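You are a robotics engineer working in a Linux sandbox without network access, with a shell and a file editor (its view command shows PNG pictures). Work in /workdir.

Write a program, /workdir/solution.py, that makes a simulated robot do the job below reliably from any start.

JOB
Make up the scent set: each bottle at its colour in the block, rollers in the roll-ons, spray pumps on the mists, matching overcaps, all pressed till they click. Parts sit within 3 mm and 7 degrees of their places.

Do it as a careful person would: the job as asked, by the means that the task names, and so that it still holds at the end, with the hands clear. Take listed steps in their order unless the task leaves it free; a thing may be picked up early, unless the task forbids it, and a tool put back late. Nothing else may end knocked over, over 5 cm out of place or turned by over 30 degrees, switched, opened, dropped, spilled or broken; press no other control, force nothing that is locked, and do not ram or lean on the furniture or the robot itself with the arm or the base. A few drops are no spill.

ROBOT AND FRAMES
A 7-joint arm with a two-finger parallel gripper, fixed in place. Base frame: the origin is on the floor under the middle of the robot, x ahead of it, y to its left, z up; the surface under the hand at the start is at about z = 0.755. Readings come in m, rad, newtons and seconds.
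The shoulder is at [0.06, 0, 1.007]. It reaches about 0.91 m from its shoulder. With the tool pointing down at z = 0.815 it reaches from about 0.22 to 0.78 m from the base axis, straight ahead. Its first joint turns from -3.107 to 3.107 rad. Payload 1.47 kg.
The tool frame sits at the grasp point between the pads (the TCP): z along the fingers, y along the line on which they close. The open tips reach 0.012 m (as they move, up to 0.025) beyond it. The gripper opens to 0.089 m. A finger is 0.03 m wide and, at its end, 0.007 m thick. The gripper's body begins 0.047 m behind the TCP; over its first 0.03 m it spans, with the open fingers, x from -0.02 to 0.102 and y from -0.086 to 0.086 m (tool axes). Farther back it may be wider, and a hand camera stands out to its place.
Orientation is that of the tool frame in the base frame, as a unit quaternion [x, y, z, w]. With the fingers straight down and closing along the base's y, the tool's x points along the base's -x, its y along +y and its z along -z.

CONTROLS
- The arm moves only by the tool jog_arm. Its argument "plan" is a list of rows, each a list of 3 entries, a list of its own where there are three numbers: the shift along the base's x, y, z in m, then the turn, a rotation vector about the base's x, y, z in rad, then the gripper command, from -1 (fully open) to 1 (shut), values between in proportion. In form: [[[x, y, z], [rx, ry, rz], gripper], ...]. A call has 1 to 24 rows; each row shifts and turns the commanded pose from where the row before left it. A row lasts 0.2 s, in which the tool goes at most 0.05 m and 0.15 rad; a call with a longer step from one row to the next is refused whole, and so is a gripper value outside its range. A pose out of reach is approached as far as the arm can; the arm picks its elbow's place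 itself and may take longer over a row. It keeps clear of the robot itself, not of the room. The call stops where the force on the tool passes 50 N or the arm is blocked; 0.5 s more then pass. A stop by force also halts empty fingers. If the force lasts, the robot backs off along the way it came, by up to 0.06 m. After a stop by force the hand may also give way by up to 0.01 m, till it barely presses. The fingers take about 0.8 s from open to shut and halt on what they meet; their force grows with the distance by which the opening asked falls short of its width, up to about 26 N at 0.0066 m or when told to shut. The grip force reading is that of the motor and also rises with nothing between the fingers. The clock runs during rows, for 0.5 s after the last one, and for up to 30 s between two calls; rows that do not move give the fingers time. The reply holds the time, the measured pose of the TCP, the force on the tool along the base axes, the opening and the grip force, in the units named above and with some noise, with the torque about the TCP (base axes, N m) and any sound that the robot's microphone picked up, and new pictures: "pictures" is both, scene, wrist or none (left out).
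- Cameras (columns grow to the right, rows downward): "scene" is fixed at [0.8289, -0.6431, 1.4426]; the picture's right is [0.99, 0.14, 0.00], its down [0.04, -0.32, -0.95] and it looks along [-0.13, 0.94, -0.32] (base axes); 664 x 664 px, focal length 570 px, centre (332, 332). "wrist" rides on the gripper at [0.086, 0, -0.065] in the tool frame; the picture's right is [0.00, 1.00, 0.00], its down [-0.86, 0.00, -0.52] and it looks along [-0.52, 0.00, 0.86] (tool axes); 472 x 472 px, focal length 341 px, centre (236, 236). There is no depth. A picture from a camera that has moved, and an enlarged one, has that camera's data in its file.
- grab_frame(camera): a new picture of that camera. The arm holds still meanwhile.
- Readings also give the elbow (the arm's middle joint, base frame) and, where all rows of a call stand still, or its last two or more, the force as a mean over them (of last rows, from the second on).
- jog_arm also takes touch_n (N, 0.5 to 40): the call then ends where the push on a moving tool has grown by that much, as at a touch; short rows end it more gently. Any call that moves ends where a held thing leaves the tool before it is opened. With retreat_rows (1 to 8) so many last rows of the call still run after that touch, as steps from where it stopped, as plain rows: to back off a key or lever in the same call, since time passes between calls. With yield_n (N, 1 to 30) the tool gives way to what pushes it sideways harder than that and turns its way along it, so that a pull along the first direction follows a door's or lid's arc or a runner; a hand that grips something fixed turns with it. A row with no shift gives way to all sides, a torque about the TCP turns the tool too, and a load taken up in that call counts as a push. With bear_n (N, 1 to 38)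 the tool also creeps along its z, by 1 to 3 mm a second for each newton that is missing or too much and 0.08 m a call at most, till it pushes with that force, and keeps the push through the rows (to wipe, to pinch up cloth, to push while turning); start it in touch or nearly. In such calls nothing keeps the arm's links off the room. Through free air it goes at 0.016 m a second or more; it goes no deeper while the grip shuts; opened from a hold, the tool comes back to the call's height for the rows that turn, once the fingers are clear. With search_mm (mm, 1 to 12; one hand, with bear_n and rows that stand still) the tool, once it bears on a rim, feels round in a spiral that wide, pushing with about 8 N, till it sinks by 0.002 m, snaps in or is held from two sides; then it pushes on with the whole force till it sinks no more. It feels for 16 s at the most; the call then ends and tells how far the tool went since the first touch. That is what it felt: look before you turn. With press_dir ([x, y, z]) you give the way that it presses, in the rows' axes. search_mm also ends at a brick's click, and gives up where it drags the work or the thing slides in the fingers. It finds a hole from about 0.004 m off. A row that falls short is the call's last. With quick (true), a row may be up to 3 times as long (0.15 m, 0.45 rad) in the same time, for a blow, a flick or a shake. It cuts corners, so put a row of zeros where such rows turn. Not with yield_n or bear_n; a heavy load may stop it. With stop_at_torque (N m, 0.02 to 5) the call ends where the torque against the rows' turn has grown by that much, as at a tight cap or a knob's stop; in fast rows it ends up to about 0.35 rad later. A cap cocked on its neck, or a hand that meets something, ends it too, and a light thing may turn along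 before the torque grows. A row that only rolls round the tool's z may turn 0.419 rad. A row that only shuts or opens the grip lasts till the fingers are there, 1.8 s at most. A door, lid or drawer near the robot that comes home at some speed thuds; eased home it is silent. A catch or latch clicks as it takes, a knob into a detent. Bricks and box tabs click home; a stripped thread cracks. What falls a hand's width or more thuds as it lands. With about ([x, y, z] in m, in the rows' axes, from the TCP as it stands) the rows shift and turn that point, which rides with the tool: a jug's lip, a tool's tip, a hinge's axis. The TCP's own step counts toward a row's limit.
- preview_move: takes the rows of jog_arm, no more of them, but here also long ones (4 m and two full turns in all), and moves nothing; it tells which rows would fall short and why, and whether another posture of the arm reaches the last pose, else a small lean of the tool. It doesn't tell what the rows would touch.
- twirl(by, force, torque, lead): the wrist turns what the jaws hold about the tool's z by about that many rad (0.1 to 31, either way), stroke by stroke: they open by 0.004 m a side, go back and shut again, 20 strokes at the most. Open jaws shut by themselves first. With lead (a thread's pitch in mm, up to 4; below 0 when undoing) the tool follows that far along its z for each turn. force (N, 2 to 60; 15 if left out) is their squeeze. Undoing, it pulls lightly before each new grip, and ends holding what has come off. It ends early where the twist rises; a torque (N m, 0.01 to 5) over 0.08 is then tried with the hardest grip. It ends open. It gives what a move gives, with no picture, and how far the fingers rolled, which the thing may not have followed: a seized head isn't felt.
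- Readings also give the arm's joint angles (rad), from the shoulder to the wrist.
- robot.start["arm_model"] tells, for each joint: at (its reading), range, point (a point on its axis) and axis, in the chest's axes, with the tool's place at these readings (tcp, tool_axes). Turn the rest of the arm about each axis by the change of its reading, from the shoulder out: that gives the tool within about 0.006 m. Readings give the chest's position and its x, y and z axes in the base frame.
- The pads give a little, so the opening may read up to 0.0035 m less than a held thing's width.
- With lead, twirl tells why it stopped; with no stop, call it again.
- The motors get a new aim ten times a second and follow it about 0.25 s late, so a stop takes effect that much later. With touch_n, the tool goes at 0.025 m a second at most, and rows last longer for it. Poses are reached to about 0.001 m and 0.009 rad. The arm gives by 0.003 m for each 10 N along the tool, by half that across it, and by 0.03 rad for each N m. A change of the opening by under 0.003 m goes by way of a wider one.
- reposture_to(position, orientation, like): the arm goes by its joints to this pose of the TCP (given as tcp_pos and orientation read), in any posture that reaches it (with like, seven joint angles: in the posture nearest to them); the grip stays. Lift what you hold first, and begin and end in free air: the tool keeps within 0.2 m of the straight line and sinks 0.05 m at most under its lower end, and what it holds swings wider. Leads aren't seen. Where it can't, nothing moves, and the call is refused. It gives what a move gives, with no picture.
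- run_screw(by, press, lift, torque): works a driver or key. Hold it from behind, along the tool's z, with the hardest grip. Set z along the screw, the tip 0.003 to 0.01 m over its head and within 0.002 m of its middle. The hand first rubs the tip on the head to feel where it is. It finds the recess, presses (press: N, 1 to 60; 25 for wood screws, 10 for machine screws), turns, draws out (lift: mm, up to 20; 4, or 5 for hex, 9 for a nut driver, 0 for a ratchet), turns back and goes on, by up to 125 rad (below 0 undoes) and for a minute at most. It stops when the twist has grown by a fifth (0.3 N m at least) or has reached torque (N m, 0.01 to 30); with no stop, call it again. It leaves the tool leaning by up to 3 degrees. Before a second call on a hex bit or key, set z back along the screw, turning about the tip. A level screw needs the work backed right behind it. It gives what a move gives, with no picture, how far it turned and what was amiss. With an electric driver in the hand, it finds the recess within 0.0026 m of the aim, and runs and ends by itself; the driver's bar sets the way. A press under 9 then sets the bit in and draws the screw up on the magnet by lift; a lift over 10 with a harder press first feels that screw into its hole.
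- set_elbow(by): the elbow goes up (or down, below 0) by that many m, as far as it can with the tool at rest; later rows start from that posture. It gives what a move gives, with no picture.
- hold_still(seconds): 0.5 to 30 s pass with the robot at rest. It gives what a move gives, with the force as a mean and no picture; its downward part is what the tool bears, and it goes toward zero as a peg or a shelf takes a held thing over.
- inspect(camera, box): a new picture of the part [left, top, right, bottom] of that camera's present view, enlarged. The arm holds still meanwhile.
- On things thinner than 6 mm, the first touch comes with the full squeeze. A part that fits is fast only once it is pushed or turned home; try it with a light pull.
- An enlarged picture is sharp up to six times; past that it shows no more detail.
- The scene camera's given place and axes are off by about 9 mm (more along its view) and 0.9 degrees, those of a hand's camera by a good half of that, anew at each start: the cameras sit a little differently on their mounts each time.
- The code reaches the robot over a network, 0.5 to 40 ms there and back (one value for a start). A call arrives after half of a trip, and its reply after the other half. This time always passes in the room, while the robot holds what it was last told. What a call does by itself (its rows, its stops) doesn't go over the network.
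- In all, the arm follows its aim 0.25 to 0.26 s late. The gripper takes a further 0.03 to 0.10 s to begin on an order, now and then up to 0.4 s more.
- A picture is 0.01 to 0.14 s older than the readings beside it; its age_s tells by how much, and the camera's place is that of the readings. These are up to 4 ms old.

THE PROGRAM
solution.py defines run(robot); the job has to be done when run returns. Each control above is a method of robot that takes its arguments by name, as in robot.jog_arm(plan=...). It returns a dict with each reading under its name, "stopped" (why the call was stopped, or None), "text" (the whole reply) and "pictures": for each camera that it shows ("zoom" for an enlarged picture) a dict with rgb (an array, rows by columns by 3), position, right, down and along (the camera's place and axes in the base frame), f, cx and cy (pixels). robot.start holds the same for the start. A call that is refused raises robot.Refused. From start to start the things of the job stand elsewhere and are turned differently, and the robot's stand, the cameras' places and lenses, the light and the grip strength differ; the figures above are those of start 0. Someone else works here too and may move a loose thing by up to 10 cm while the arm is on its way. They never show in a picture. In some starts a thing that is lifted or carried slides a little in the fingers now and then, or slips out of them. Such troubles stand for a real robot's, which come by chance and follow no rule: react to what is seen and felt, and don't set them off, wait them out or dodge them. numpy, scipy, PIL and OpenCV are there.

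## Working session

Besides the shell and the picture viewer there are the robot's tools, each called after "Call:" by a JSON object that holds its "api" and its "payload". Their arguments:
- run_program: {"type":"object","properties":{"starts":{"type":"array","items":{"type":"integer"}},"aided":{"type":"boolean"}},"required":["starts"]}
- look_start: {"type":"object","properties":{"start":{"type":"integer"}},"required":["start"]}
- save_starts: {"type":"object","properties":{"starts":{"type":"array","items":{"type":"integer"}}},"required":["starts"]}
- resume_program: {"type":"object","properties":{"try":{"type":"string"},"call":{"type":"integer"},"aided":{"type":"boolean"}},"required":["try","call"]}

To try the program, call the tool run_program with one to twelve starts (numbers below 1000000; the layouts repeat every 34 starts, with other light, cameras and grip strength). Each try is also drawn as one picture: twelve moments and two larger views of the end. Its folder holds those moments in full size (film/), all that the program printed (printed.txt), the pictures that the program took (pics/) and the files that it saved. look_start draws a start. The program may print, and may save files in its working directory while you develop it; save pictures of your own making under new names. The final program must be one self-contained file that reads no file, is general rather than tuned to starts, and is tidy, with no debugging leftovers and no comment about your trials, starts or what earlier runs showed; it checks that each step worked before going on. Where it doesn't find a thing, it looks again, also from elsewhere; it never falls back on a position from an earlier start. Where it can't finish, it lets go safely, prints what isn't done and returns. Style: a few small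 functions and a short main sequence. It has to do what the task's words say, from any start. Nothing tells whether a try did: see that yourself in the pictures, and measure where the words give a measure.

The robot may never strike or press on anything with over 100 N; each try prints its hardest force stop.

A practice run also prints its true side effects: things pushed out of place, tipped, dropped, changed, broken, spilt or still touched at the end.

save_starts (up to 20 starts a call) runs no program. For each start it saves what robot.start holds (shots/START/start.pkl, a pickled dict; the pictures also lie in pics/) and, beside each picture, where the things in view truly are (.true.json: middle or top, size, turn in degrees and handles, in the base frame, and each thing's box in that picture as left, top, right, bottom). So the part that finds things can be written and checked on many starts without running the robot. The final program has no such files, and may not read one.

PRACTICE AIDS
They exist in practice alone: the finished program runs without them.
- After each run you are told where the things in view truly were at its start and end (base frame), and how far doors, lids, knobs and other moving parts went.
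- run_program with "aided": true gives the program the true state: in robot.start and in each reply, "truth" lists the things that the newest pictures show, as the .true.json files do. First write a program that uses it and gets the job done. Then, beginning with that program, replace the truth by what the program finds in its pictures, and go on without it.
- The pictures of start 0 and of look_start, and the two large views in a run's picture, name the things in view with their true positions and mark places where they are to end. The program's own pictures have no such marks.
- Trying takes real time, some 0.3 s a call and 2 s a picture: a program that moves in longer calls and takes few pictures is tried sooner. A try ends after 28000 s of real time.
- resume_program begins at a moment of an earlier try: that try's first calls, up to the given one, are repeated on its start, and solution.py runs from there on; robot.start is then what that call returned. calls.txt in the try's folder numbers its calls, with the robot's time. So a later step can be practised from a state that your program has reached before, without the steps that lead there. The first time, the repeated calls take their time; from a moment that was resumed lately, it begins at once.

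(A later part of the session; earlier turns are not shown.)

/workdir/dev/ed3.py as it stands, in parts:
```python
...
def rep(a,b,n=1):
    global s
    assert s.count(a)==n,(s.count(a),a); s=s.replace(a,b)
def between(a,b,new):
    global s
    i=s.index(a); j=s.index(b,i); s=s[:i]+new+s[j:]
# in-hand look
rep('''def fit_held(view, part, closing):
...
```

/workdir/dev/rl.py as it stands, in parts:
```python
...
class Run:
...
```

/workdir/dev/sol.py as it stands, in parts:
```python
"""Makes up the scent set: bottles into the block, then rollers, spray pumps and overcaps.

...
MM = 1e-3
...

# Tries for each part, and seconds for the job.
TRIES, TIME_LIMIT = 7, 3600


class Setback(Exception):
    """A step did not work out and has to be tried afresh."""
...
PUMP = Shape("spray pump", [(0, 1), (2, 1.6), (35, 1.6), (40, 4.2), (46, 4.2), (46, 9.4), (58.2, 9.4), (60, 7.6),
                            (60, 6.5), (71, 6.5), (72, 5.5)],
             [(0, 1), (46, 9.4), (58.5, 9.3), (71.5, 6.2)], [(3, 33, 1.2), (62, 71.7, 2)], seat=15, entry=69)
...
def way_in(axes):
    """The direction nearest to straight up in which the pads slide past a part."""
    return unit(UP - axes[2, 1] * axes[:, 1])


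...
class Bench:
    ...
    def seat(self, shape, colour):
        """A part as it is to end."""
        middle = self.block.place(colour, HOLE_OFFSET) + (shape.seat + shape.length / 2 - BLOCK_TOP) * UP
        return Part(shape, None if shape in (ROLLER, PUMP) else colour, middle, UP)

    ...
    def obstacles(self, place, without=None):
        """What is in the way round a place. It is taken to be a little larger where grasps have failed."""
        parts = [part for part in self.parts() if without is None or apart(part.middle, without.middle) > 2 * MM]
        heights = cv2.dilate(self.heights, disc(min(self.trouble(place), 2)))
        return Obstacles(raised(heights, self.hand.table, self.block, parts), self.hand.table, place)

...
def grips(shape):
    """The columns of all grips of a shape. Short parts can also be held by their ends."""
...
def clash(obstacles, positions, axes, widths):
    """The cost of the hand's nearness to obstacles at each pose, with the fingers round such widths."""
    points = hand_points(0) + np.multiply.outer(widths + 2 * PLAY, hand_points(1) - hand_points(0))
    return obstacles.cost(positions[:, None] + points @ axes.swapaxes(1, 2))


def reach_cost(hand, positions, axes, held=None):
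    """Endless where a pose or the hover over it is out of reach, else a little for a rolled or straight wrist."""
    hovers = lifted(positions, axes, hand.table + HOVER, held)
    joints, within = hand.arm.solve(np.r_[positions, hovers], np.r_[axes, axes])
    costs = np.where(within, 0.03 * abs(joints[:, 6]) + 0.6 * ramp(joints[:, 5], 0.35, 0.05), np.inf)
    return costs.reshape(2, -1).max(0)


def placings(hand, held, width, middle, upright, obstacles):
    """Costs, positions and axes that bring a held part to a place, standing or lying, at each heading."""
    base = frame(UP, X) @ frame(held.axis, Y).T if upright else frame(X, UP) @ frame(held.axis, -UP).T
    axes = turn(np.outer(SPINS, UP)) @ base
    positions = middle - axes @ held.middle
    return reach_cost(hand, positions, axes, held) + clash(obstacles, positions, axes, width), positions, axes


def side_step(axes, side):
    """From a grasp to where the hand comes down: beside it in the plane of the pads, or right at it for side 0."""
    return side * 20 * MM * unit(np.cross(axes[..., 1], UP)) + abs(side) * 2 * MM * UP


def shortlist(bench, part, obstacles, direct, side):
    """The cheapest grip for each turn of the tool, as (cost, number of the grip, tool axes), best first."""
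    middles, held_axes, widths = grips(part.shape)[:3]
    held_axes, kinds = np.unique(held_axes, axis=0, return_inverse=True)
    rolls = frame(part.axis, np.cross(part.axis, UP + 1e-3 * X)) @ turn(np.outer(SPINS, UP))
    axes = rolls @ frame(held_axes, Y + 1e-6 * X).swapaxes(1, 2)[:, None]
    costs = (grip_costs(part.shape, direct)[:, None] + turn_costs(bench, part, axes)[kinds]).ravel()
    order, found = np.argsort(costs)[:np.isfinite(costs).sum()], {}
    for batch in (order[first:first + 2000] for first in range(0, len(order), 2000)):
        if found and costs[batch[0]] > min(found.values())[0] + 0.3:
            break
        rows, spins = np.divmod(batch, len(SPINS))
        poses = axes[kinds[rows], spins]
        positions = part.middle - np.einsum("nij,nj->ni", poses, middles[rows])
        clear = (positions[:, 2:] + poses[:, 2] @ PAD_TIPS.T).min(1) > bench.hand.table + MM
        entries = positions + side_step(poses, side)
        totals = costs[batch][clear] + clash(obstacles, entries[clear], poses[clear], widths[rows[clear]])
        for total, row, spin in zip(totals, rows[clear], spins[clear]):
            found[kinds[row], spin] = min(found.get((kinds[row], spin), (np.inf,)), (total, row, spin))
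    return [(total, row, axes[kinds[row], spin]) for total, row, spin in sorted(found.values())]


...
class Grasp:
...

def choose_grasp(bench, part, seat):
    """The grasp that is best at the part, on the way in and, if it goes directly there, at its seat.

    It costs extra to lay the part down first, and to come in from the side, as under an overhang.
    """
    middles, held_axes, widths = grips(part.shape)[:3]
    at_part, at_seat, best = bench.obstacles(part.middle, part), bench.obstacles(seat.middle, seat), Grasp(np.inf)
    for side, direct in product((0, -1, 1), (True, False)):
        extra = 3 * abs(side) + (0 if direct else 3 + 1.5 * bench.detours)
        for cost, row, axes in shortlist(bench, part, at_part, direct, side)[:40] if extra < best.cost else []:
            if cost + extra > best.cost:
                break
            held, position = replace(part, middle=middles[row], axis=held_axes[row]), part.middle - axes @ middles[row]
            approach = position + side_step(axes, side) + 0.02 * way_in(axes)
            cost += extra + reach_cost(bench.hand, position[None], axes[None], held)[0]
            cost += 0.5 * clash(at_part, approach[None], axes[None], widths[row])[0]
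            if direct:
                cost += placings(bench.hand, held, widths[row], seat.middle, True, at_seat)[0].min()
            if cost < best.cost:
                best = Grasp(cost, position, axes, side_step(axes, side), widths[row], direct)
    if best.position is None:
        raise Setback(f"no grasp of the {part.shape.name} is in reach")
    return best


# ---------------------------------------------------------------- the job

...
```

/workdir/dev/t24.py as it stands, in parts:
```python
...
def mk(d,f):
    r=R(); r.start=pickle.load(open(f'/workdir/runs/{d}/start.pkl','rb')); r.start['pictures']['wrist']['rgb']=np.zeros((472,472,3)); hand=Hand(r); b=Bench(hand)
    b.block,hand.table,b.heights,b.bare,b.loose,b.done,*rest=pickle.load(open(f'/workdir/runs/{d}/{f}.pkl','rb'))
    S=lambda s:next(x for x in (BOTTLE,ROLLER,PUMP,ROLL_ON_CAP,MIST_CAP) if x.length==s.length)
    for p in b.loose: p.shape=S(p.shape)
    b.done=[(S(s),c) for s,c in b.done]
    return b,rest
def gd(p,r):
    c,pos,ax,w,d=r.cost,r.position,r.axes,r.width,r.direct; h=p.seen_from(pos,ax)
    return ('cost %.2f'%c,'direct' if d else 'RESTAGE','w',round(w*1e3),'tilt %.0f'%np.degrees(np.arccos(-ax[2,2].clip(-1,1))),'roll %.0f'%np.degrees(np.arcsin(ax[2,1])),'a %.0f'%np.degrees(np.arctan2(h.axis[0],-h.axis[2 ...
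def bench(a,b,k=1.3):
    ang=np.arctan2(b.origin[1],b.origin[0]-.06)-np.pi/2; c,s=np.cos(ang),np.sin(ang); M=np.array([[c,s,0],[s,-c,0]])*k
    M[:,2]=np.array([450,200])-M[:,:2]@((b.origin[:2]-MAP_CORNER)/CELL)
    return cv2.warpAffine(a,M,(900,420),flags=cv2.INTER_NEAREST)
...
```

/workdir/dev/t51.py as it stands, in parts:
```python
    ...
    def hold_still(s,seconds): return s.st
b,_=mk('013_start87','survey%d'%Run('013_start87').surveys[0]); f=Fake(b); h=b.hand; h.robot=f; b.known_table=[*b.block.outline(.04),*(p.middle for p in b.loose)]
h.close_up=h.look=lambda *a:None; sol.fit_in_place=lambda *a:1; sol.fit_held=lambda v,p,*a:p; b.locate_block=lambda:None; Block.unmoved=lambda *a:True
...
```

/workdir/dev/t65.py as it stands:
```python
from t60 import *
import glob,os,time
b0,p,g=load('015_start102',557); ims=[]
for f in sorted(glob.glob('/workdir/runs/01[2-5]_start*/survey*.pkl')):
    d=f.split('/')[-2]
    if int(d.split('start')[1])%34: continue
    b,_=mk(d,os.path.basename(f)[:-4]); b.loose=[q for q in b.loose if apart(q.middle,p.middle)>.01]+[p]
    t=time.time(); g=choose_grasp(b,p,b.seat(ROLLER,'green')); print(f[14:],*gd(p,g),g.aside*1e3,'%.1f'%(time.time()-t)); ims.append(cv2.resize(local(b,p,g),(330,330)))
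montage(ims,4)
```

View /tmp/m.png

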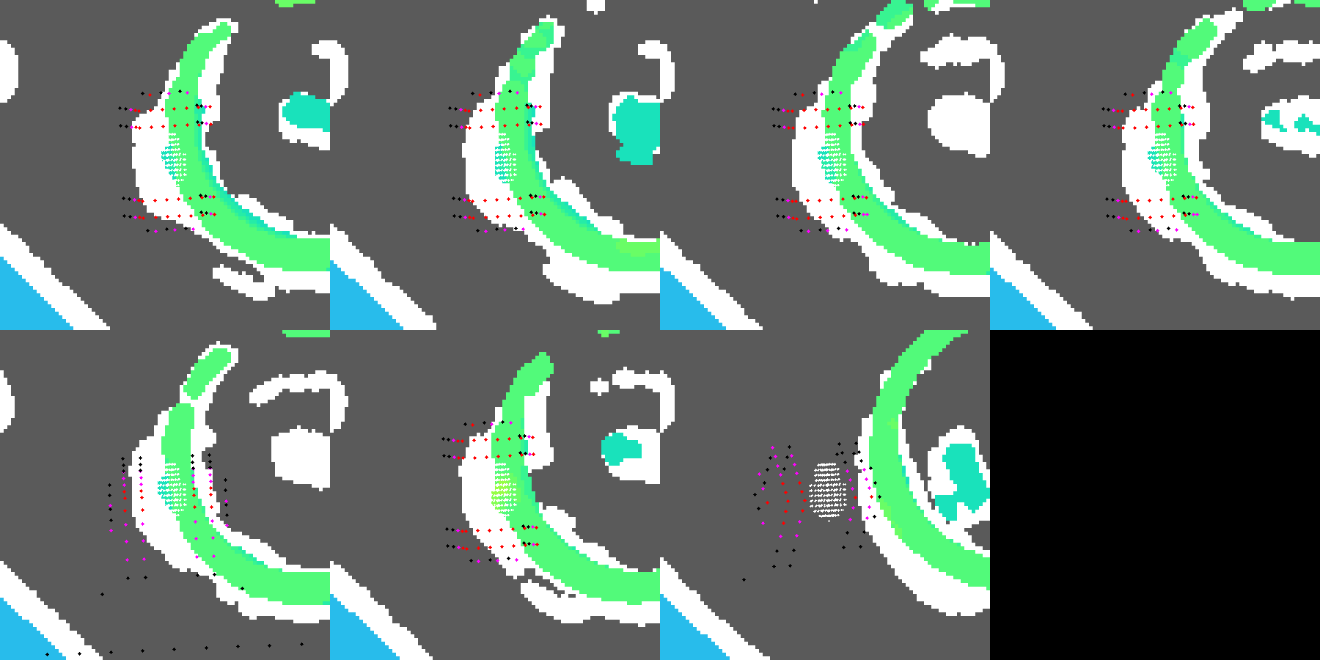

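```bash
cd /workdir/dev; cat > ed10.py <<'E'
exec(open('ed3.py').read().split('# in-hand look')[0])
rep('side * 20 * MM * unit','side * 22 * MM * unit')
rep('''        totals = costs[batch][clear] + clash(obstacles, entries[clear], poses[clear], widths[rows[clear]])
''','''        clashes = clash(obstacles, entries[clear], poses[clear], widths[rows[clear]])
        totals = costs[batch][clear] + (2 if side else 1) * clashes
''')
open('sol.py','w').write(s)
E
python ed10.py; OMP_NUM_THREADS=1 python t65.py; cat > t66.py <<'E'
"""grasp choice regression: old planner against new"""
from t24 import *
import sol,sol_v6,glob,os,sys,time
seen=set()
for d in sorted(glob.glob('/workdir/runs/01[345]_*'))[int(sys.argv[1])::2]:
    d=os.path.basename(d); b,_=mk(d,'survey%d'%Run(d).surveys[0])
    log=[l for l in open(f'/workdir/runs/{d}/log.txt') if ' GRASP' in l]
    for p in b.loose:
        if abs(p.axis[2])>.95 and p.shape is not PUMP: continue
        old=[l for l in log if str(p.middle*1e3) in l]
        if not old or float(old[0].split('cost ')[1].split()[0])<2.2: continue
        job=(p.shape,p.colour or ('blue' if p.shape is PUMP else 'pink'))
        keep=b.loose; b.loose=[q for q in keep if q.shape.name==p.shape.name or ['bottle','roller','spray pump','overcap'].index(q.shape.name)>['bottle','roller','spray pump','overcap'].index(p.shape.name)]
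        t=time.time(); g=choose_grasp(b,p,b.seat(*job)); b.loose=keep
        o=' '.join(old[0].split('cost ')[1].split('[')[0].split()); n=' '.join(map(str,gd(p,g)[:-1]))[5:]
        if o.split()[1:4]!=n.split()[1:4] or g.aside.any() or g.cost>5: print(d[9:],p.shape.name[:6],o,'|',n,'SIDE'*bool(g.aside.any()),'%.0fs'%(time.time()-t),flush=True)
E
(OMP_NUM_THREADS=1 timeout 500 python t66.py 0 > /tmp/a0 &  OMP_NUM_THREADS=1 timeout 500 python t66.py 1 > /tmp/a1; wait); cat /tmp/a0 /tmp/a1
```

```text
012_start34/survey272.pkl cost 8.66 RESTAGE w 23 tilt 15 roll 3 a -45 [-3. -0. 22.] [-22.   -0.9   2. ] 4.6
012_start34/survey611.pkl cost 8.66 RESTAGE w 23 tilt 15 roll 3 a -45 [-3. -0. 22.] [-22.   -0.9   2. ] 4.4
014_start68/survey1028.pkl cost 8.78 RESTAGE w 23 tilt 15 roll 3 a -45 [-0.  0. 22.] [-22.   -0.9   2. ] 5.4
014_start68/survey363.pkl cost 8.78 RESTAGE w 23 tilt 15 roll 3 a -45 [-0.  0. 22.] [-22.   -0.9   2. ] 5.2
014_start68/survey776.pkl cost 8.78 RESTAGE w 23 tilt 15 roll 3 a -45 [-0.  0. 22.] [-22.   -0.9   2. ] 5.3
015_start102/survey399.pkl cost 8.79 RESTAGE w 23 tilt 15 roll 3 a -45 [-0.  0. 22.] [-22.   -0.9   2. ] 6.8
015_start102/survey858.pkl cost 5.90 direct w 14 tilt 44 roll -15 a 45 [11.   0.  24.5] [  1.2 -22.    2. ] 2.4
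83 overca 4.93 RESTAGE w 25 tilt 15 roll -15 a 90 | 3.18 direct w 25 tilt 47 roll 15 a -45  6s
86 bottle 5.62 RESTAGE w 24 tilt 52 roll 28 a 112 | 5.62 RESTAGE w 24 tilt 52 roll 28 a 112  5s
90 spray  5.17 RESTAGE w 13 tilt 0 roll -0 a -90 | 5.17 RESTAGE w 13 tilt 0 roll -0 a -90  10s
96 spray  4.95 direct w 19 tilt 33 roll -15 a -60 | 4.65 RESTAGE w 13 tilt 0 roll -0 a -90  6s
102 roller 11.32 direct w 14 tilt 37 roll 15 a -53 | 8.79 RESTAGE w 23 tilt 15 roll 3 a -45 SIDE 7s
106 overca 3.08 RESTAGE w 25 tilt 0 roll -0 a 90 | 2.16 direct w 25 tilt 33 roll 15 a 60  1s
128 spray  5.44 RESTAGE w 3 tilt 0 roll -0 a -90 | 5.44 RESTAGE w 3 tilt 0 roll -0 a -90  11s
81 spray  5.14 RESTAGE w 19 tilt 15 roll -15 a 90 | 4.64 RESTAGE w 3 tilt 0 roll -0 a 90  7s
69 spray  5.71 RESTAGE w 13 tilt 17 roll -15 a -98 | 5.76 RESTAGE w 13 tilt 17 roll -15 a -98  8s
91 spray  5.06 RESTAGE w 3 tilt 16 roll -15 a -82 | 5.22 RESTAGE w 3 tilt 8 roll 0 a -98  4s
107 bottle 6.65 RESTAGE w 24 tilt 39 roll 15 a 128 | 6.65 RESTAGE w 24 tilt 39 roll 15 a 128  4s
114 spray  4.59 RESTAGE w 19 tilt 0 roll -0 a 90 | 3.60 RESTAGE w 3 tilt 0 roll -0 a 90  3s
118 bottle 3.62 RESTAGE w 24 tilt 16 roll -0 a 75 | 3.60 direct w 24 tilt 14 roll -0 a 45 SIDE 6s
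118 spray  8.32 RESTAGE w 3 tilt 17 roll 15 a 82 | 8.32 RESTAGE w 3 tilt 17 roll 15 a 82  20s
```

```bash
cd /workdir/dev; cat > ed11.py <<'E'
exec(open('ed3.py').read().split('# in-hand look')[0])
between('def choose_grasp(','# ---------------------------------------------------------------- the job','''def best_grasp(bench, part, seat, side):
    """The grasp that is best at the part, on the way in and, if it goes directly there, at its seat."""
    middles, held_axes, widths = grips(part.shape)[:3]
    at_part, at_seat, best = bench.obstacles(part.middle, part), bench.obstacles(seat.middle, seat), Grasp(np.inf)
    for direct, detour in ((True, 0), (False, 3 + 1.5 * bench.detours)):
        for cost, row, axes in shortlist(bench, part, at_part, direct, side)[:40] if detour < best.cost else []:
            if cost + detour > best.cost:
                break
            held, position = replace(part, middle=middles[row], axis=held_axes[row]), part.middle - axes @ middles[row]
            approach = position + side_step(axes, side) + 0.02 * way_in(axes)
            cost += detour + reach_cost(bench.hand, position[None], axes[None], held)[0]
            cost += 0.5 * clash(at_part, approach[None], axes[None], widths[row])[0]
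            if direct:
                cost += placings(bench.hand, held, widths[row], seat.middle, True, at_seat)[0].min()
            if cost < best.cost:
                best = Grasp(cost, position, axes, side_step(axes, side), widths[row], direct)
    return best


def choose_grasp(bench, part, seat):
    """The best grasp from above or, where all of these are blocked as by an overhang, from the side."""
    grasps = [best_grasp(bench, part, seat, 0)]
    if grasps[0].cost > BLOCKED_COST:
        grasps += [best_grasp(bench, part, seat, side) for side in (-1, 1)]
    grasp = min(grasps, key=lambda grasp: grasp.cost)
    if grasp.position is None:
        raise Setback(f"no grasp of the {part.shape.name} is in reach")
    return grasp


''')
rep('''# Tries for each part, and seconds for the job.
TRIES, TIME_LIMIT = 7, 3600
''','''# The cost at which a grasp counts as blocked, tries for each part, and seconds for the job.
BLOCKED_COST, TRIES, TIME_LIMIT = 9, 7, 3000
''')
open('sol.py','w').write(s)
E
python ed11.py; sed -i 's/^for f in sorted/sol=None\nfor f in sorted/' t65.py; OMP_NUM_THREADS=1 python t65.py; OMP_NUM_THREADS=1 python t51.py | tail -3; grep -n "def lay_down" -A24 sol.py | head -30
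```

```text
012_start34/survey272.pkl cost 5.66 RESTAGE w 23 tilt 15 roll 3 a -45 [-3. -0. 22.] [-22.   -0.9   2. ] 5.7
012_start34/survey611.pkl cost 5.66 RESTAGE w 23 tilt 15 roll 3 a -45 [-3. -0. 22.] [-22.   -0.9   2. ] 4.7
014_start68/survey1028.pkl cost 5.78 RESTAGE w 23 tilt 15 roll 3 a -45 [-0.  0. 22.] [-22.   -0.9   2. ] 5.7
014_start68/survey363.pkl cost 5.78 RESTAGE w 23 tilt 15 roll 3 a -45 [-0.  0. 22.] [-22.   -0.9   2. ] 6.0
014_start68/survey776.pkl cost 5.78 RESTAGE w 23 tilt 15 roll 3 a -45 [-0.  0. 22.] [-22.   -0.9   2. ] 5.5
015_start102/survey399.pkl cost 5.79 RESTAGE w 23 tilt 15 roll 3 a -45 [-0.  0. 22.] [-22.   -0.9   2. ] 6.8
015_start102/survey858.pkl cost 6.22 RESTAGE w 14 tilt 15 roll 15 a -90 [15.   0.  24.5] [0. 0. 0.] 1.5
spray pump carry 11.6s True [ 0.  0. 61.]
roller carry 4.3s True [ 0.   0.  14.3]
spray pump carry 4.9s True [ 0.  0. 61.]
1264:def lay_down(bench):
1265-    """Puts the held part on a free spot, turned so that it is easy to grip again, and measures it there."""
1266-    hand = bench.hand
1267-    hand.rise(HOVER)
1268-    hand.check_hold(6 * MM)
1269-    held = hand.held
1270-    upright = held.axis[2] < -0.8 and held.shape is not PUMP
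1271-    for _ in range(3):
1272-        spot = bench.free_spot()
1273-        middle, obstacles = spot + held.shape.depth(UP if upright else X) * UP, bench.obstacles(spot)
1274-        costs, positions, axes = placings(hand, held, hand.held_width, middle, upright, obstacles)
1275-        if not upright:
1276-            slanted = (replace(held, middle=0.035 * UP, axis=unit([side, 0, -1])) for side in (-1, 1))
1277-            costs += np.min([placings(hand, next_hold, 0.025, middle, False, obstacles)[0] for next_hold in slanted], 0)
1278-        hand.go_over(positions[costs.argmin()], axes[costs.argmin()])
1279-        if not hand.feel(positions[costs.argmin()] - 0.012 * UP):
1280-            part = hand.carried()
1281-            hand.let_go(hand.held_width)
1282-            measure_again(bench, part)
1283-            return
1284-        bench.bare &= cv2.circle(np.ones_like(bench.bare, np.uint8), cells(spot), 25, 0, -1) > 0
1285-    raise Setback("no place to lay the part down was found")
1286-
1287-
1288-def bring(bench, job):
```

Call:
{"api": "run_program", "payload": {"starts": [136,170,148,137,151,157,159,160,161,164,166,167], "aided": true}}

```text
start 136: the program ran to its end; ended at 1187 s after 846 calls; force stops 0; side effects: none; picture: runs/016_start136/film.png
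truly, at the start (base frame, m): walnut scent block middle [0.376, 0.459, 0.768], turned -39.0 degrees; pink scent bottle middle [0.132, 0.656, 0.794], turned 108.0 degrees; blue scent bottle middle [0.222, 0.436, 0.785], turned 60.0 degrees; yellow scent bottle middle [0.235, 0.706, 0.794], turned 112.0 degrees; purple scent bottle middle [0.182, 0.488, 0.785], turned 106.0 degrees; green scent bottle middle [0.024, 0.643, 0.785], turned -49.0 degrees; roller ball plug middle [0.346, 0.331, 0.767], turned -105.0 degrees; spray pump middle [0.528, 0.11, 0.764], turned 17.0 degrees; roller ball plug middle [0.717, 0.279, 0.762], turned 3.0 degrees; spray pump middle [0.622, 0.082, 0.765], turned -69.0 degrees; roller ball plug middle [0.509, 0.454, 0.767], turned -120.0 degrees; pink overcap middle [0.629, 0.196, 0.78], turned 63.0 degrees; blue overcap middle [0.554, 0.316, 0.782], turned -130.0 degrees; yellow overcap middle [0.679, 0.164, 0.78], turned -44.0 degrees; purple overcap middle [0.624, 0.321, 0.773], turned 73.0 degrees; green overcap middle [0.573, 0.243, 0.78], turned -49.0 degrees
truly, at the end (base frame, m): walnut scent block middle [0.376, 0.459, 0.768], turned -39.0 degrees; pink scent bottle middle [0.307, 0.533, 0.794], turned 62.0 degrees; blue scent bottle middle [0.346, 0.501, 0.794], turned 104.0 degrees; yellow scent bottle middle [0.384, 0.469, 0.794], turned 97.0 degrees; purple scent bottle middle [0.423, 0.438, 0.794], turned 16.0 degrees; green scent bottle middle [0.461, 0.406, 0.794], turned -94.0 degrees; pink overcap middle [0.307, 0.533, 0.829], turned 153.0 degrees; blue overcap middle [0.346, 0.501, 0.831], turned -72.0 degrees; yellow overcap middle [0.384, 0.469, 0.829], turned 47.0 degrees; purple overcap middle [0.423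, 0.438, 0.831], turned 29.0 degrees; green overcap middle [0.461, 0.406, 0.829], turned -77.0 degrees; small funnel middle [0.449, 0.598, 0.78], turned -45.0 degrees; kitchen scale middle [0.611, 0.541, 0.764], turned -45.0 degrees; lab beaker middle [0.693, 0.389, 0.802], turned -45.0 degrees; empty spare bottle middle [0.386, 0.711, 0.79], turned 115.0 degrees; broken old cap middle [0.53, 0.686, 0.763], turned -45.0 degrees
Setback: the fingers met something on the way.

start 170: the program ran to its end; ended at 1130 s after 820 calls; force stops 0; side effects: stir bar was pushed out of place; picture: runs/016_start170/film.png
truly, at the start (base frame, m): walnut scent block middle [0.376, 0.459, 0.768], turned -40.0 degrees; pink scent bottle middle [0.132, 0.656, 0.794], turned 108.0 degrees; blue scent bottle middle [0.222, 0.436, 0.785], turned 60.0 degrees; yellow scent bottle middle [0.235, 0.706, 0.794], turned 112.0 degrees; purple scent bottle middle [0.182, 0.488, 0.785], turned 106.0 degrees; green scent bottle middle [0.024, 0.643, 0.785], turned -49.0 degrees; roller ball plug middle [0.347, 0.331, 0.767], turned -105.0 degrees; spray pump middle [0.528, 0.11, 0.764], turned 17.0 degrees; roller ball plug middle [0.717, 0.279, 0.762], turned 3.0 degrees; spray pump middle [0.622, 0.081, 0.765], turned -69.0 degrees; roller ball plug middle [0.509, 0.454, 0.767], turned -120.0 degrees; pink overcap middle [0.629, 0.196, 0.78], turned 62.0 degrees; blue overcap middle [0.554, 0.316, 0.782], turned -130.0 degrees; yellow overcap middle [0.679, 0.164, 0.78], turned -44.0 degrees; purple overcap middle [0.624, 0.32, 0.773], turned 73.0 degrees; green overcap middle [0.573, 0.242, 0.78], turned -49.0 degrees
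truly, at the end (base frame, m): walnut scent block middle [0.376, 0.459, 0.768], turned -40.0 degrees; pink scent bottle middle [0.307, 0.532, 0.794], turned 77.0 degrees; blue scent bottle middle [0.346, 0.5, 0.794], turned 90.0 degrees; yellow scent bottle middle [0.385, 0.468, 0.794], turned 95.0 degrees; purple scent bottle middle [0.423, 0.437, 0.794], turned 136.0 degrees; green scent bottle middle [0.461, 0.406, 0.794], turned -35.0 degrees; pink overcap middle [0.307, 0.532, 0.829], turned 152.0 degrees; blue overcap middle [0.346, 0.5, 0.831], turned -71.0 degrees; yellow overcap middle [0.385, 0.468, 0.829], turned 62.0 degrees; purple overcap middle [0.423, 0.437, 0.831], turned 30.0 degrees; green overcap middle [0.461, 0.406, 0.829], turned 11.0 degrees; small funnel middle [0.449, 0.598, 0.78], turned -45.0 degrees; kitchen scale tare button middle [0.59, 0.441, 0.774], slid to -0.0 (shut 0.0, open 0.002); kitchen scale middle [0.612, 0.541, 0.764], turned -45.0 degrees; lab beaker middle [0.693, 0.389, 0.802], turned -45.0 degrees; empty spare bottle middle [0.386, 0.711, 0.79], turned 115.0 degrees
truly, parts that move: kitchen scale tare button slides from 0 (shut) to 2 (open) mm: -0 at the start, -0 to -0 on the way, -0 at the end
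Setback: the fingers met something on the way.

start 148: the program ran to its end; ended at 1222 s after 882 calls; force stops 0; side effects: none; picture: runs/016_start148/film.png
truly, at the start (base frame, m): walnut scent block middle [0.396, 0.396, 0.768], turned -45.0 degrees; pink scent bottle middle [0.18, 0.699, 0.785], turned -22.0 degrees; blue scent bottle middle [0.125, 0.478, 0.785], turned -130.0 degrees; yellow scent bottle middle [0.276, 0.613, 0.775], turned -27.0 degrees; purple scent bottle middle [0.059, 0.555, 0.767], turned -42.0 degrees; green scent bottle middle [0.06, 0.639, 0.785], turned -53.0 degrees; roller ball plug middle [0.363, 0.233, 0.767], turned 127.0 degrees; spray pump middle [0.52, 0.087, 0.773], turned -140.0 degrees; roller ball plug middle [0.557, 0.266, 0.767], turned 20.0 degrees; spray pump middle [0.591, -0.024, 0.764], turned -84.0 degrees; roller ball plug middle [0.51, 0.375, 0.767], turned -50.0 degrees; pink overcap middle [0.576, 0.103, 0.78], turned 83.0 degrees; blue overcap middle [0.496, 0.224, 0.782], turned -43.0 degrees; yellow overcap middle [0.666, 0.102, 0.78], turned -57.0 degrees; purple overcap middle [0.533, 0.189, 0.782], turned -43.0 degrees; green overcap middle [0.631, 0.266, 0.771], turned -144.0 degrees
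truly, at the end (base frame, m): walnut scent block middle [0.396, 0.396, 0.768], turned -45.0 degrees; pink scent bottle middle [0.334, 0.476, 0.794], turned -37.0 degrees; blue scent bottle middle [0.369, 0.44, 0.794], turned -102.0 degrees; yellow scent bottle middle [0.404, 0.405, 0.794], turned -99.0 degrees; purple scent bottle middle [0.439, 0.37, 0.794], turned 16.0 degrees; green scent bottle middle [0.475, 0.334, 0.794], turned -98.0 degrees; pink overcap middle [0.334, 0.476, 0.829], turned 129.0 degrees; blue overcap middle [0.369, 0.44, 0.831], turned 1.0 degrees; yellow overcap middle [0.404, 0.405, 0.829], turned 31.0 degrees; purple overcap middle [0.439, 0.37, 0.831], turned -10.0 degrees; green overcap middle [0.475, 0.334, 0.829], turned 171.0 degrees; kitchen scale tare button middle [0.59, 0.371, 0.774], slid to -0.0 (shut 0.0, open 0.002); small funnel middle [0.449, 0.527, 0.78], turned -45.0 degrees; kitchen scale middle [0.611, 0.47, 0.764], turned -45.0 degrees; lab beaker middle [0.693, 0.318, 0.802], turned -45.0 degrees; closure board middle [0.547, 0.132, 0.782], turned -43.0 degrees
truly, parts that move: kitchen scale tare button slides from 0 (shut) to 2 (open) mm: -0 at the start, -0 to -0 on the way, -0 at the end
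Setback: the roller is no longer where it was.

start 137: the program ran to its end; ended at 1094 s after 822 calls; force stops 0; side effects: none; picture: runs/016_start137/film.png
truly, at the start (base frame, m): walnut scent block middle [0.279, 0.512, 0.768], turned -55.0 degrees; pink scent bottle middle [0.054, 0.698, 0.794], turned -165.0 degrees; blue scent bottle middle [0.189, 0.462, 0.785], turned -12.0 degrees; yellow scent bottle middle [0.135, 0.637, 0.794], turned 80.0 degrees; purple scent bottle middle [0.013, 0.648, 0.794], turned -110.0 degrees; green scent bottle middle [0.016, 0.802, 0.785], turned -10.0 degrees; roller ball plug middle [0.663, 0.167, 0.767], turned -42.0 degrees; spray pump middle [0.467, 0.176, 0.773], turned -138.0 degrees; roller ball plug middle [0.289, 0.325, 0.767], turned 123.0 degrees; spray pump middle [0.504, 0.165, 0.8], turned -49.0 degrees; roller ball plug middle [0.272, 0.374, 0.767], turned 161.0 degrees; pink overcap middle [0.485, 0.247, 0.78], turned 3.0 degrees; blue overcap middle [0.413, 0.387, 0.782], turned 129.0 degrees; yellow overcap middle [0.553, 0.206, 0.78], turned -49.0 degrees; purple overcap middle [0.455, 0.32, 0.782], turned -49.0 degrees; green overcap middle [0.543, 0.358, 0.771], turned 169.0 degrees
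truly, at the end (base frame, m): walnut scent block middle [0.279, 0.512, 0.768], turned -55.0 degrees; pink scent bottle middle [0.233, 0.601, 0.794], turned 180.0 degrees; blue scent bottle middle [0.261, 0.56, 0.794], turned 1.0 degrees; yellow scent bottle middle [0.289, 0.52, 0.794], turned 81.0 degrees; purple scent bottle middle [0.318, 0.478, 0.794], turned -141.0 degrees; green scent bottle middle [0.346, 0.438, 0.794], turned 5.0 degrees; pink overcap middle [0.233, 0.601, 0.829], turned 62.0 degrees; blue overcap middle [0.261, 0.56, 0.831], turned 157.0 degrees; yellow overcap middle [0.289, 0.52, 0.829], turned 11.0 degrees; purple overcap middle [0.318, 0.478, 0.831], turned -20.0 degrees; green overcap middle [0.346, 0.438, 0.829], turned -131.0 degrees; kitchen scale tare button middle [0.483, 0.477, 0.774], slid to -0.0 (shut 0.0, open 0.002); small funnel middle [0.343, 0.633, 0.78], turned -45.0 degrees; kitchen scale middle [0.505, 0.576, 0.764], turned -45.0 degrees; closure board middle [0.464, 0.261, 0.782], turned -49.0 degrees; lab beaker middle [0.587, 0.424, 0.802], turned -45.0 degrees
truly, parts that move: kitchen scale tare button slides from 0 (shut) to 2 (open) mm: -0 at the start, -0 to -0 on the way, -0 at the end
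Setback: the roller is no longer where it was.

start 151: the program ran to its end; ended at 993 s after 700 calls; force stops 0; side effects: none; picture: runs/016_start151/film.png
truly, at the start (base frame, m): walnut scent block middle [0.373, 0.364, 0.768], turned -37.0 degrees; pink scent bottle middle [0.133, 0.623, 0.794], turned -42.0 degrees; blue scent bottle middle [0.155, 0.408, 0.767], turned 38.0 degrees; yellow scent bottle middle [0.215, 0.574, 0.794], turned 137.0 degrees; purple scent bottle middle [0.144, 0.559, 0.794], turned -50.0 degrees; green scent bottle middle [-0.003, 0.627, 0.785], turned 100.0 degrees; roller ball plug middle [0.505, 0.089, 0.776], turned 165.0 degrees; spray pump middle [0.538, 0.051, 0.8], turned -48.0 degrees; roller ball plug middle [0.349, 0.183, 0.767], turned -106.0 degrees; spray pump middle [0.573, -0.002, 0.773], turned 107.0 degrees; roller ball plug middle [0.698, -0.009, 0.767], turned -121.0 degrees; pink overcap middle [0.661, 0.136, 0.771], turned -148.0 degrees; blue overcap middle [0.494, 0.268, 0.767], turned -10.0 degrees; yellow overcap middle [0.622, 0.028, 0.78], turned -101.0 degrees; purple overcap middle [0.525, 0.14, 0.782], turned -132.0 degrees; green overcap middle [0.579, 0.235, 0.771], turned -155.0 degrees
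truly, at the end (base frame, m): walnut scent block middle [0.373, 0.364, 0.768], turned -37.0 degrees; pink scent bottle middle [0.3, 0.434, 0.794], turned -72.0 degrees; blue scent bottle middle [0.34, 0.404, 0.794], turned 4.0 degrees; yellow scent bottle middle [0.381, 0.374, 0.794], turned 105.0 degrees; purple scent bottle middle [0.421, 0.344, 0.794], turned -141.0 degrees; green scent bottle middle [0.461, 0.314, 0.794], turned 9.0 degrees; pink overcap middle [0.3, 0.434, 0.829], turned -45.0 degrees; blue overcap middle [0.34, 0.404, 0.831], turned 74.0 degrees; yellow overcap middle [0.381, 0.374, 0.829], turned -117.0 degrees; purple overcap middle [0.42, 0.344, 0.831], turned -132.0 degrees; green overcap middle [0.461, 0.314, 0.829], turned 160.0 degrees; small funnel middle [0.413, 0.492, 0.78], turned -45.0 degrees; empty spare bottle middle [0.292, 0.605, 0.79], turned -5.0 degrees; bottle rack middle [0.321, 0.605, 0.766], turned -45.0 degrees; kitchen scale tare button middle [0.554, 0.335, 0.774], slid to -0.0 (shut 0.0, open 0.002); broken old cap middle [0.495, 0.58, 0.763], turned -45.0 degrees
truly, parts that move: kitchen scale tare button slides from 0 (shut) to 2 (open) mm: -0 at the start, -0 to -0 on the way, -0 at the end

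start 157: the program ran to its end; ended at 1018 s after 724 calls; force stops 0; side effects: none; picture: runs/016_start157/film.png
truly, at the start (base frame, m): walnut scent block middle [0.471, 0.417, 0.768], turned -46.0 degrees; pink scent bottle middle [0.309, 0.697, 0.767], turned -39.0 degrees; blue scent bottle middle [0.252, 0.507, 0.794], turned 180.0 degrees; yellow scent bottle middle [0.283, 0.593, 0.794], turned -90.0 degrees; purple scent bottle middle [0.131, 0.528, 0.785], turned -137.0 degrees; green scent bottle middle [0.145, 0.688, 0.785], turned -90.0 degrees; roller ball plug middle [0.493, 0.224, 0.767], turned 121.0 degrees; spray pump middle [0.648, 0.044, 0.764], turned -105.0 degrees; roller ball plug middle [0.81, 0.011, 0.767], turned 7.0 degrees; spray pump middle [0.727, 0.064, 0.773], turned 111.0 degrees; roller ball plug middle [0.44, 0.247, 0.767], turned -124.0 degrees; pink overcap middle [0.782, 0.171, 0.767], turned 129.0 degrees; blue overcap middle [0.625, 0.318, 0.773], turned -95.0 degrees; yellow overcap middle [0.751, 0.115, 0.78], turned -45.0 degrees; purple overcap middle [0.691, 0.277, 0.773], turned 155.0 degrees; green overcap middle [0.714, 0.194, 0.78], turned -79.0 degrees
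truly, at the end (base frame, m): walnut scent block middle [0.471, 0.417, 0.768], turned -46.0 degrees; pink scent bottle middle [0.411, 0.497, 0.794], turned -135.0 degrees; blue scent bottle middle [0.446, 0.461, 0.794], turned -151.0 degrees; yellow scent bottle middle [0.48, 0.425, 0.794], turned -120.0 degrees; purple scent bottle middle [0.515, 0.39, 0.794], turned 134.0 degrees; green scent bottle middle [0.55, 0.353, 0.794], turned -150.0 degrees; pink overcap middle [0.411, 0.497, 0.829], turned 12.0 degrees; blue overcap middle [0.446, 0.461, 0.831], turned -21.0 degrees; yellow overcap middle [0.48, 0.425, 0.829], turned 45.0 degrees; purple overcap middle [0.515, 0.39, 0.831], turned 140.0 degrees; green overcap middle [0.55, 0.353, 0.829], turned -96.0 degrees; empty spare bottle middle [0.398, 0.64, 0.79], turned -5.0 degrees; small funnel middle [0.52, 0.527, 0.78], turned -45.0 degrees; empty spare bottle middle [0.457, 0.64, 0.79], turned 115.0 degrees; bottle rack middle [0.428, 0.64, 0.766], turned -45.0 degrees; empty spare bottle middle [0.369, 0.669, 0.79], turned -45.0 degrees
Setback: the fingers met something on the way.

start 159: the program ran to its end; ended at 1052 s after 781 calls; force stops 0; side effects: none; picture: runs/016_start159/film.png
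truly, at the start (base frame, m): walnut scent block middle [0.404, 0.483, 0.768], turned -40.0 degrees; pink scent bottle middle [0.181, 0.684, 0.794], turned -45.0 degrees; blue scent bottle middle [0.207, 0.464, 0.785], turned 99.0 degrees; yellow scent bottle middle [0.309, 0.637, 0.785], turned -31.0 degrees; purple scent bottle middle [0.161, 0.614, 0.794], turned -45.0 degrees; green scent bottle middle [0.119, 0.55, 0.785], turned -128.0 degrees; roller ball plug middle [0.455, 0.234, 0.767], turned -71.0 degrees; spray pump middle [0.546, 0.137, 0.764], turned 26.0 degrees; roller ball plug middle [0.442, 0.349, 0.762], turned -139.0 degrees; spray pump middle [0.593, 0.116, 0.764], turned -132.0 degrees; roller ball plug middle [0.641, 0.348, 0.767], turned -153.0 degrees; pink overcap middle [0.639, 0.2, 0.78], turned -134.0 degrees; blue overcap middle [0.558, 0.288, 0.782], turned -136.0 degrees; yellow overcap middle [0.658, 0.166, 0.78], turned -45.0 degrees; purple overcap middle [0.613, 0.295, 0.782], turned -61.0 degrees; green overcap middle [0.577, 0.232, 0.78], turned -21.0 degrees
truly, at the end (base frame, m): walnut scent block middle [0.404, 0.483, 0.768], turned -40.0 degrees; blue scent bottle middle [0.372, 0.524, 0.794], turned 128.0 degrees; yellow scent bottle middle [0.412, 0.492, 0.794], turned 14.0 degrees; purple scent bottle middle [0.45, 0.461, 0.794], turned -73.0 degrees; green scent bottle middle [0.489, 0.428, 0.794], turned 128.0 degrees; pink overcap middle [0.335, 0.557, 0.829], turned -150.0 degrees; blue overcap middle [0.372, 0.524, 0.831], turned -76.0 degrees; yellow overcap middle [0.412, 0.492, 0.829], turned -59.0 degrees; purple overcap middle [0.45, 0.461, 0.831], turned -75.0 degrees; green overcap middle [0.489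, 0.428, 0.829], turned -65.0 degrees; small funnel middle [0.449, 0.598, 0.78], turned -45.0 degrees; kitchen scale tare button middle [0.59, 0.441, 0.774], slid to -0.0 (shut 0.0, open 0.002); kitchen scale middle [0.611, 0.541, 0.764], turned -45.0 degrees; empty spare bottle middle [0.386, 0.711, 0.79], turned 115.0 degrees; broken old cap middle [0.53, 0.686, 0.763], turned -45.0 degrees; empty spare bottle middle [0.328, 0.711, 0.79], turned -5.0 degrees
truly, parts that move: kitchen scale tare button slides from 0 (shut) to 2 (open) mm: -0 at the start, -0 to -0 on the way, -0 at the end
Setback: the part slipped out of the fingers.

start 160: the program ran to its end; ended at 946 s after 680 calls; force stops 0; side effects: none; picture: runs/016_start160/film.png
truly, at the start (base frame, m): walnut scent block middle [0.414, 0.475, 0.768], turned -69.0 degrees; pink scent bottle middle [0.273, 0.722, 0.794], turned 32.0 degrees; blue scent bottle middle [0.183, 0.552, 0.785], turned -157.0 degrees; yellow scent bottle middle [0.288, 0.671, 0.794], turned -42.0 degrees; purple scent bottle middle [0.231, 0.523, 0.785], turned -136.0 degrees; green scent bottle middle [0.178, 0.719, 0.794], turned 177.0 degrees; roller ball plug middle [0.358, 0.366, 0.767], turned 43.0 degrees; spray pump middle [0.601, 0.202, 0.773], turned 45.0 degrees; roller ball plug middle [0.511, 0.212, 0.767], turned 149.0 degrees; spray pump middle [0.669, 0.143, 0.773], turned -120.0 degrees; roller ball plug middle [0.627, 0.121, 0.767], turned -143.0 degrees; pink overcap middle [0.705, 0.312, 0.771], turned 31.0 degrees; blue overcap middle [0.574, 0.362, 0.782], turned -45.0 degrees; yellow overcap middle [0.745, 0.233, 0.78], turned -102.0 degrees; purple overcap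 middle [0.633, 0.393, 0.773], turned -114.0 degrees; green overcap middle [0.664, 0.336, 0.771], turned -30.0 degrees
truly, at the end (base frame, m): walnut scent block middle [0.414, 0.475, 0.768], turned -69.0 degrees; pink scent bottle middle [0.39, 0.573, 0.794], turned 19.0 degrees; blue scent bottle middle [0.408, 0.526, 0.794], turned -157.0 degrees; yellow scent bottle middle [0.425, 0.48, 0.794], turned -57.0 degrees; purple scent bottle middle [0.443, 0.433, 0.794], turned -138.0 degrees; green scent bottle middle [0.461, 0.386, 0.794], turned 147.0 degrees; pink overcap middle [0.39, 0.573, 0.829], turned 75.0 degrees; blue overcap middle [0.408, 0.526, 0.831], turned -15.0 degrees; yellow overcap middle [0.425, 0.48, 0.829], turned -26.0 degrees; purple overcap middle [0.443, 0.433, 0.831], turned -54.0 degrees; green overcap middle [0.461, 0.386, 0.829], turned 30.0 degrees; kitchen scale tare button middle [0.625, 0.477, 0.774], slid to -0.0 (shut 0.0, open 0.002); closure board middle [0.622, 0.269, 0.782], turned -45.0 degrees; small funnel middle [0.484, 0.633, 0.78], turned -45.0 degrees; lab beaker middle [0.728, 0.424, 0.802], turned -45.0 degrees; kitchen scale middle [0.647, 0.576, 0.764], turned -45.0 degrees
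truly, parts that move: kitchen scale tare button slides from 0 (shut) to 2 (open) mm: -0 at the start, -0 to -0 on the way, -0 at the end

start 161: the program ran to its end; ended at 1123 s after 833 calls; force stops 0; side effects: none; picture: runs/016_start161/film.png
truly, at the start (base frame, m): walnut scent block middle [0.358, 0.407, 0.768], turned -32.0 degrees; pink scent bottle middle [0.138, 0.691, 0.794], turned -173.0 degrees; blue scent bottle middle [0.234, 0.362, 0.785], turned -25.0 degrees; yellow scent bottle middle [0.276, 0.605, 0.785], turned 152.0 degrees; purple scent bottle middle [0.122, 0.477, 0.785], turned -2.0 degrees; green scent bottle middle [0.084, 0.671, 0.794], turned -96.0 degrees; roller ball plug middle [0.625, -0.031, 0.767], turned -56.0 degrees; spray pump middle [0.539, 0.15, 0.773], turned -59.0 degrees; roller ball plug middle [0.3, 0.277, 0.767], turned -11.0 degrees; spray pump middle [0.609, 0.073, 0.767], turned 45.0 degrees; roller ball plug middle [0.371, 0.217, 0.767], turned 172.0 degrees; pink overcap middle [0.619, 0.208, 0.78], turned -58.0 degrees; blue overcap middle [0.541, 0.289, 0.782], turned -63.0 degrees; yellow overcap middle [0.681, 0.2, 0.767], turned 136.0 degrees; purple overcap middle [0.6, 0.312, 0.773], turned 170.0 degrees; green overcap middle [0.556, 0.219, 0.78], turned -94.0 degrees
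truly, at the end (base frame, m): walnut scent block middle [0.358, 0.407, 0.768], turned -32.0 degrees; pink scent bottle middle [0.279, 0.47, 0.794], turned 157.0 degrees; blue scent bottle middle [0.322, 0.444, 0.794], turned -85.0 degrees; yellow scent bottle middle [0.365, 0.417, 0.794], turned 77.0 degrees; purple scent bottle middle [0.407, 0.391, 0.794], turned -92.0 degrees; green scent bottle middle [0.449, 0.365, 0.794], turned -140.0 degrees; pink overcap middle [0.279, 0.47, 0.829], turned 47.0 degrees; blue overcap middle [0.322, 0.444, 0.831], turned -4.0 degrees; yellow overcap middle [0.365, 0.417, 0.829], turned 46.0 degrees; purple overcap middle [0.407, 0.391, 0.831], turned 124.0 degrees; green overcap middle [0.449, 0.365, 0.829], turned -124.0 degrees; small funnel middle [0.413, 0.562, 0.78], turned -45.0 degrees; kitchen scale tare button middle [0.554, 0.406, 0.774], slid to -0.0 (shut 0.0, open 0.002); kitchen scale middle [0.576, 0.506, 0.764], turned -45.0 degrees; empty spare bottle middle [0.351, 0.675, 0.79], turned 115.0 degrees; bottle rack middle [0.321, 0.675, 0.766], turned -45.0 degrees
truly, parts that move: kitchen scale tare button slides from 0 (shut) to 2 (open) mm: -0 at the start, -0 to -0 on the way, -0 at the end
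Setback: the overcap is no longer where it was.

start 164: the program ran to its end; ended at 930 s after 662 calls; force stops 0; side effects: none; picture: runs/016_start164/film.png
truly, at the start (base frame, m): walnut scent block middle [0.344, 0.493, 0.768], turned -47.0 degrees; pink scent bottle middle [0.132, 0.685, 0.794], turned -48.0 degrees; blue scent bottle middle [0.137, 0.482, 0.785], turned 147.0 degrees; yellow scent bottle middle [0.135, 0.629, 0.794], turned 61.0 degrees; purple scent bottle middle [0.045, 0.542, 0.785], turned 100.0 degrees; green scent bottle middle [0.009, 0.717, 0.785], turned -1.0 degrees; roller ball plug middle [0.566, 0.318, 0.767], turned -69.0 degrees; spray pump middle [0.503, 0.114, 0.765], turned -5.0 degrees; roller ball plug middle [0.293, 0.413, 0.767], turned -88.0 degrees; spray pump middle [0.575, 0.118, 0.773], turned -67.0 degrees; roller ball plug middle [0.203, 0.444, 0.767], turned 26.0 degrees; pink overcap middle [0.602, 0.255, 0.767], turned 146.0 degrees; blue overcap middle [0.48, 0.395, 0.773], turned 30.0 degrees; yellow overcap middle [0.601, 0.163, 0.78], turned -154.0 degrees; purple overcap middle [0.532, 0.36, 0.773], turned 122.0 degrees; green overcap middle [0.548, 0.221, 0.78], turned -142.0 degrees
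truly, at the end (base frame, m): walnut scent block middle [0.344, 0.493, 0.768], turned -47.0 degrees; pink scent bottle middle [0.285, 0.575, 0.794], turned -61.0 degrees; blue scent bottle middle [0.319, 0.539, 0.794], turned 177.0 degrees; yellow scent bottle middle [0.353, 0.502, 0.794], turned 24.0 degrees; purple scent bottle middle [0.386, 0.466, 0.794], turned 113.0 degrees; green scent bottle middle [0.421, 0.429, 0.794], turned -46.0 degrees; pink overcap middle [0.285, 0.575, 0.829], turned 135.0 degrees; blue overcap middle [0.319, 0.539, 0.831], turned 44.0 degrees; yellow overcap middle [0.353, 0.502, 0.829], turned -78.0 degrees; purple overcap middle [0.386, 0.466, 0.831], turned -162.0 degrees; green overcap middle [0.421, 0.429, 0.829], turned -81.0 degrees; small funnel middle [0.378, 0.598, 0.78], turned -45.0 degrees; empty spare bottle middle [0.257, 0.711, 0.79], turned -5.0 degrees; empty spare bottle middle [0.315, 0.711, 0.79], turned 115.0 degrees; bottle rack middle [0.286, 0.711, 0.766], turned -45.0 degrees; empty spare bottle middle [0.286, 0.74, 0.79], turned 75.0 degrees

start 166: the program ran to its end; ended at 1032 s after 767 calls; force stops 0; side effects: none; picture: runs/016_start166/film.png
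truly, at the start (base frame, m): walnut scent block middle [0.373, 0.393, 0.768], turned -33.0 degrees; pink scent bottle middle [0.164, 0.658, 0.794], turned -101.0 degrees; blue scent bottle middle [0.178, 0.433, 0.785], turned 142.0 degrees; yellow scent bottle middle [0.234, 0.643, 0.785], turned 178.0 degrees; purple scent bottle middle [0.13, 0.477, 0.785], turned -129.0 degrees; green scent bottle middle [0.084, 0.597, 0.794], turned -123.0 degrees; roller ball plug middle [0.686, 0.02, 0.767], turned -5.0 degrees; spray pump middle [0.553, 0.012, 0.764], turned -72.0 degrees; roller ball plug middle [0.735, 0.087, 0.767], turned -160.0 degrees; spray pump middle [0.635, 0.104, 0.8], turned -47.0 degrees; roller ball plug middle [0.435, 0.179, 0.767], turned 142.0 degrees; pink overcap middle [0.647, 0.185, 0.78], turned -47.0 degrees; blue overcap middle [0.524, 0.301, 0.782], turned 10.0 degrees; yellow overcap middle [0.682, 0.148, 0.78], turned -47.0 degrees; purple overcap middle [0.554, 0.242, 0.782], turned -55.0 degrees; green overcap middle [0.6, 0.2, 0.78], turned 109.0 degrees
truly, at the end (base frame, m): walnut scent block middle [0.373, 0.393, 0.768], turned -33.0 degrees; pink scent bottle middle [0.295, 0.457, 0.794], turned -117.0 degrees; blue scent bottle middle [0.338, 0.431, 0.794], turned -173.0 degrees; yellow scent bottle middle [0.38, 0.404, 0.794], turned 107.0 degrees; purple scent bottle middle [0.421, 0.377, 0.794], turned 151.0 degrees; green scent bottle middle [0.464, 0.35, 0.794], turned -172.0 degrees; pink overcap middle [0.295, 0.457, 0.829], turned 88.0 degrees; blue overcap middle [0.338, 0.431, 0.831], turned 73.0 degrees; yellow overcap middle [0.38, 0.404, 0.829], turned -79.0 degrees; purple overcap middle [0.421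, 0.377, 0.831], turned -69.0 degrees; green overcap middle [0.464, 0.35, 0.829], turned 95.0 degrees; kitchen scale tare button middle [0.59, 0.371, 0.774], slid to -0.0 (shut 0.0, open 0.002); small funnel middle [0.449, 0.527, 0.78], turned -45.0 degrees; kitchen scale middle [0.611, 0.47, 0.764], turned -45.0 degrees; closure board middle [0.59, 0.199, 0.782], turned -47.0 degrees; lab beaker middle [0.693, 0.318, 0.802], turned -45.0 degrees
truly, parts that move: kitchen scale tare button slides from 0 (shut) to 2 (open) mm: -0 at the start, -0 to -0 on the way, -0 at the end
Setback: the overcap is no longer where it was.

start 167: the program ran to its end; ended at 887 s after 635 calls; force stops 0; side effects: none; picture: runs/016_start167/film.png
truly, at the start (base frame, m): walnut scent block middle [0.46, 0.463, 0.768], turned -48.0 degrees; pink scent bottle middle [0.22, 0.699, 0.794], turned -111.0 degrees; blue scent bottle middle [0.291, 0.456, 0.785], turned -15.0 degrees; yellow scent bottle middle [0.343, 0.663, 0.785], turned 36.0 degrees; purple scent bottle middle [0.235, 0.644, 0.794], turned -33.0 degrees; green scent bottle middle [0.09, 0.661, 0.785], turned 146.0 degrees; roller ball plug middle [0.398, 0.39, 0.767], turned -84.0 degrees; spray pump middle [0.612, 0.159, 0.764], turned 42.0 degrees; roller ball plug middle [0.831, 0.11, 0.767], turned -22.0 degrees; spray pump middle [0.697, 0.065, 0.764], turned 64.0 degrees; roller ball plug middle [0.648, 0.091, 0.767], turned 36.0 degrees; pink overcap middle [0.7, 0.265, 0.78], turned -63.0 degrees; blue overcap middle [0.664, 0.358, 0.767], turned -47.0 degrees; yellow overcap middle [0.757, 0.152, 0.78], turned 9.0 degrees; purple overcap middle [0.626, 0.278, 0.782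], turned -135.0 degrees; green overcap middle [0.744, 0.312, 0.771], turned -39.0 degrees
truly, at the end (base frame, m): walnut scent block middle [0.46, 0.463, 0.768], turned -48.0 degrees; pink scent bottle middle [0.403, 0.545, 0.794], turned -124.0 degrees; blue scent bottle middle [0.436, 0.509, 0.794], turned 32.0 degrees; yellow scent bottle middle [0.469, 0.471, 0.794], turned 81.0 degrees; purple scent bottle middle [0.503, 0.434, 0.794], turned -64.0 degrees; green scent bottle middle [0.537, 0.397, 0.794], turned 148.0 degrees; pink overcap middle [0.403, 0.545, 0.829], turned 27.0 degrees; blue overcap middle [0.436, 0.509, 0.831], turned -106.0 degrees; yellow overcap middle [0.469, 0.471, 0.829], turned 99.0 degrees; purple overcap middle [0.503, 0.434, 0.831], turned -106.0 degrees; green overcap middle [0.537, 0.397, 0.829], turned 36.0 degrees; small funnel middle [0.519, 0.598, 0.78], turned -45.0 degrees; empty spare bottle middle [0.398, 0.711, 0.79], turned -5.0 degrees; empty spare bottle middle [0.457, 0.711, 0.79], turned 115.0 degrees; bottle rack middle [0.428, 0.711, 0.766], turned -45.0 degrees; scent bottle board middle [0.254, 0.636, 0.762], turned -45.0 degrees
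```

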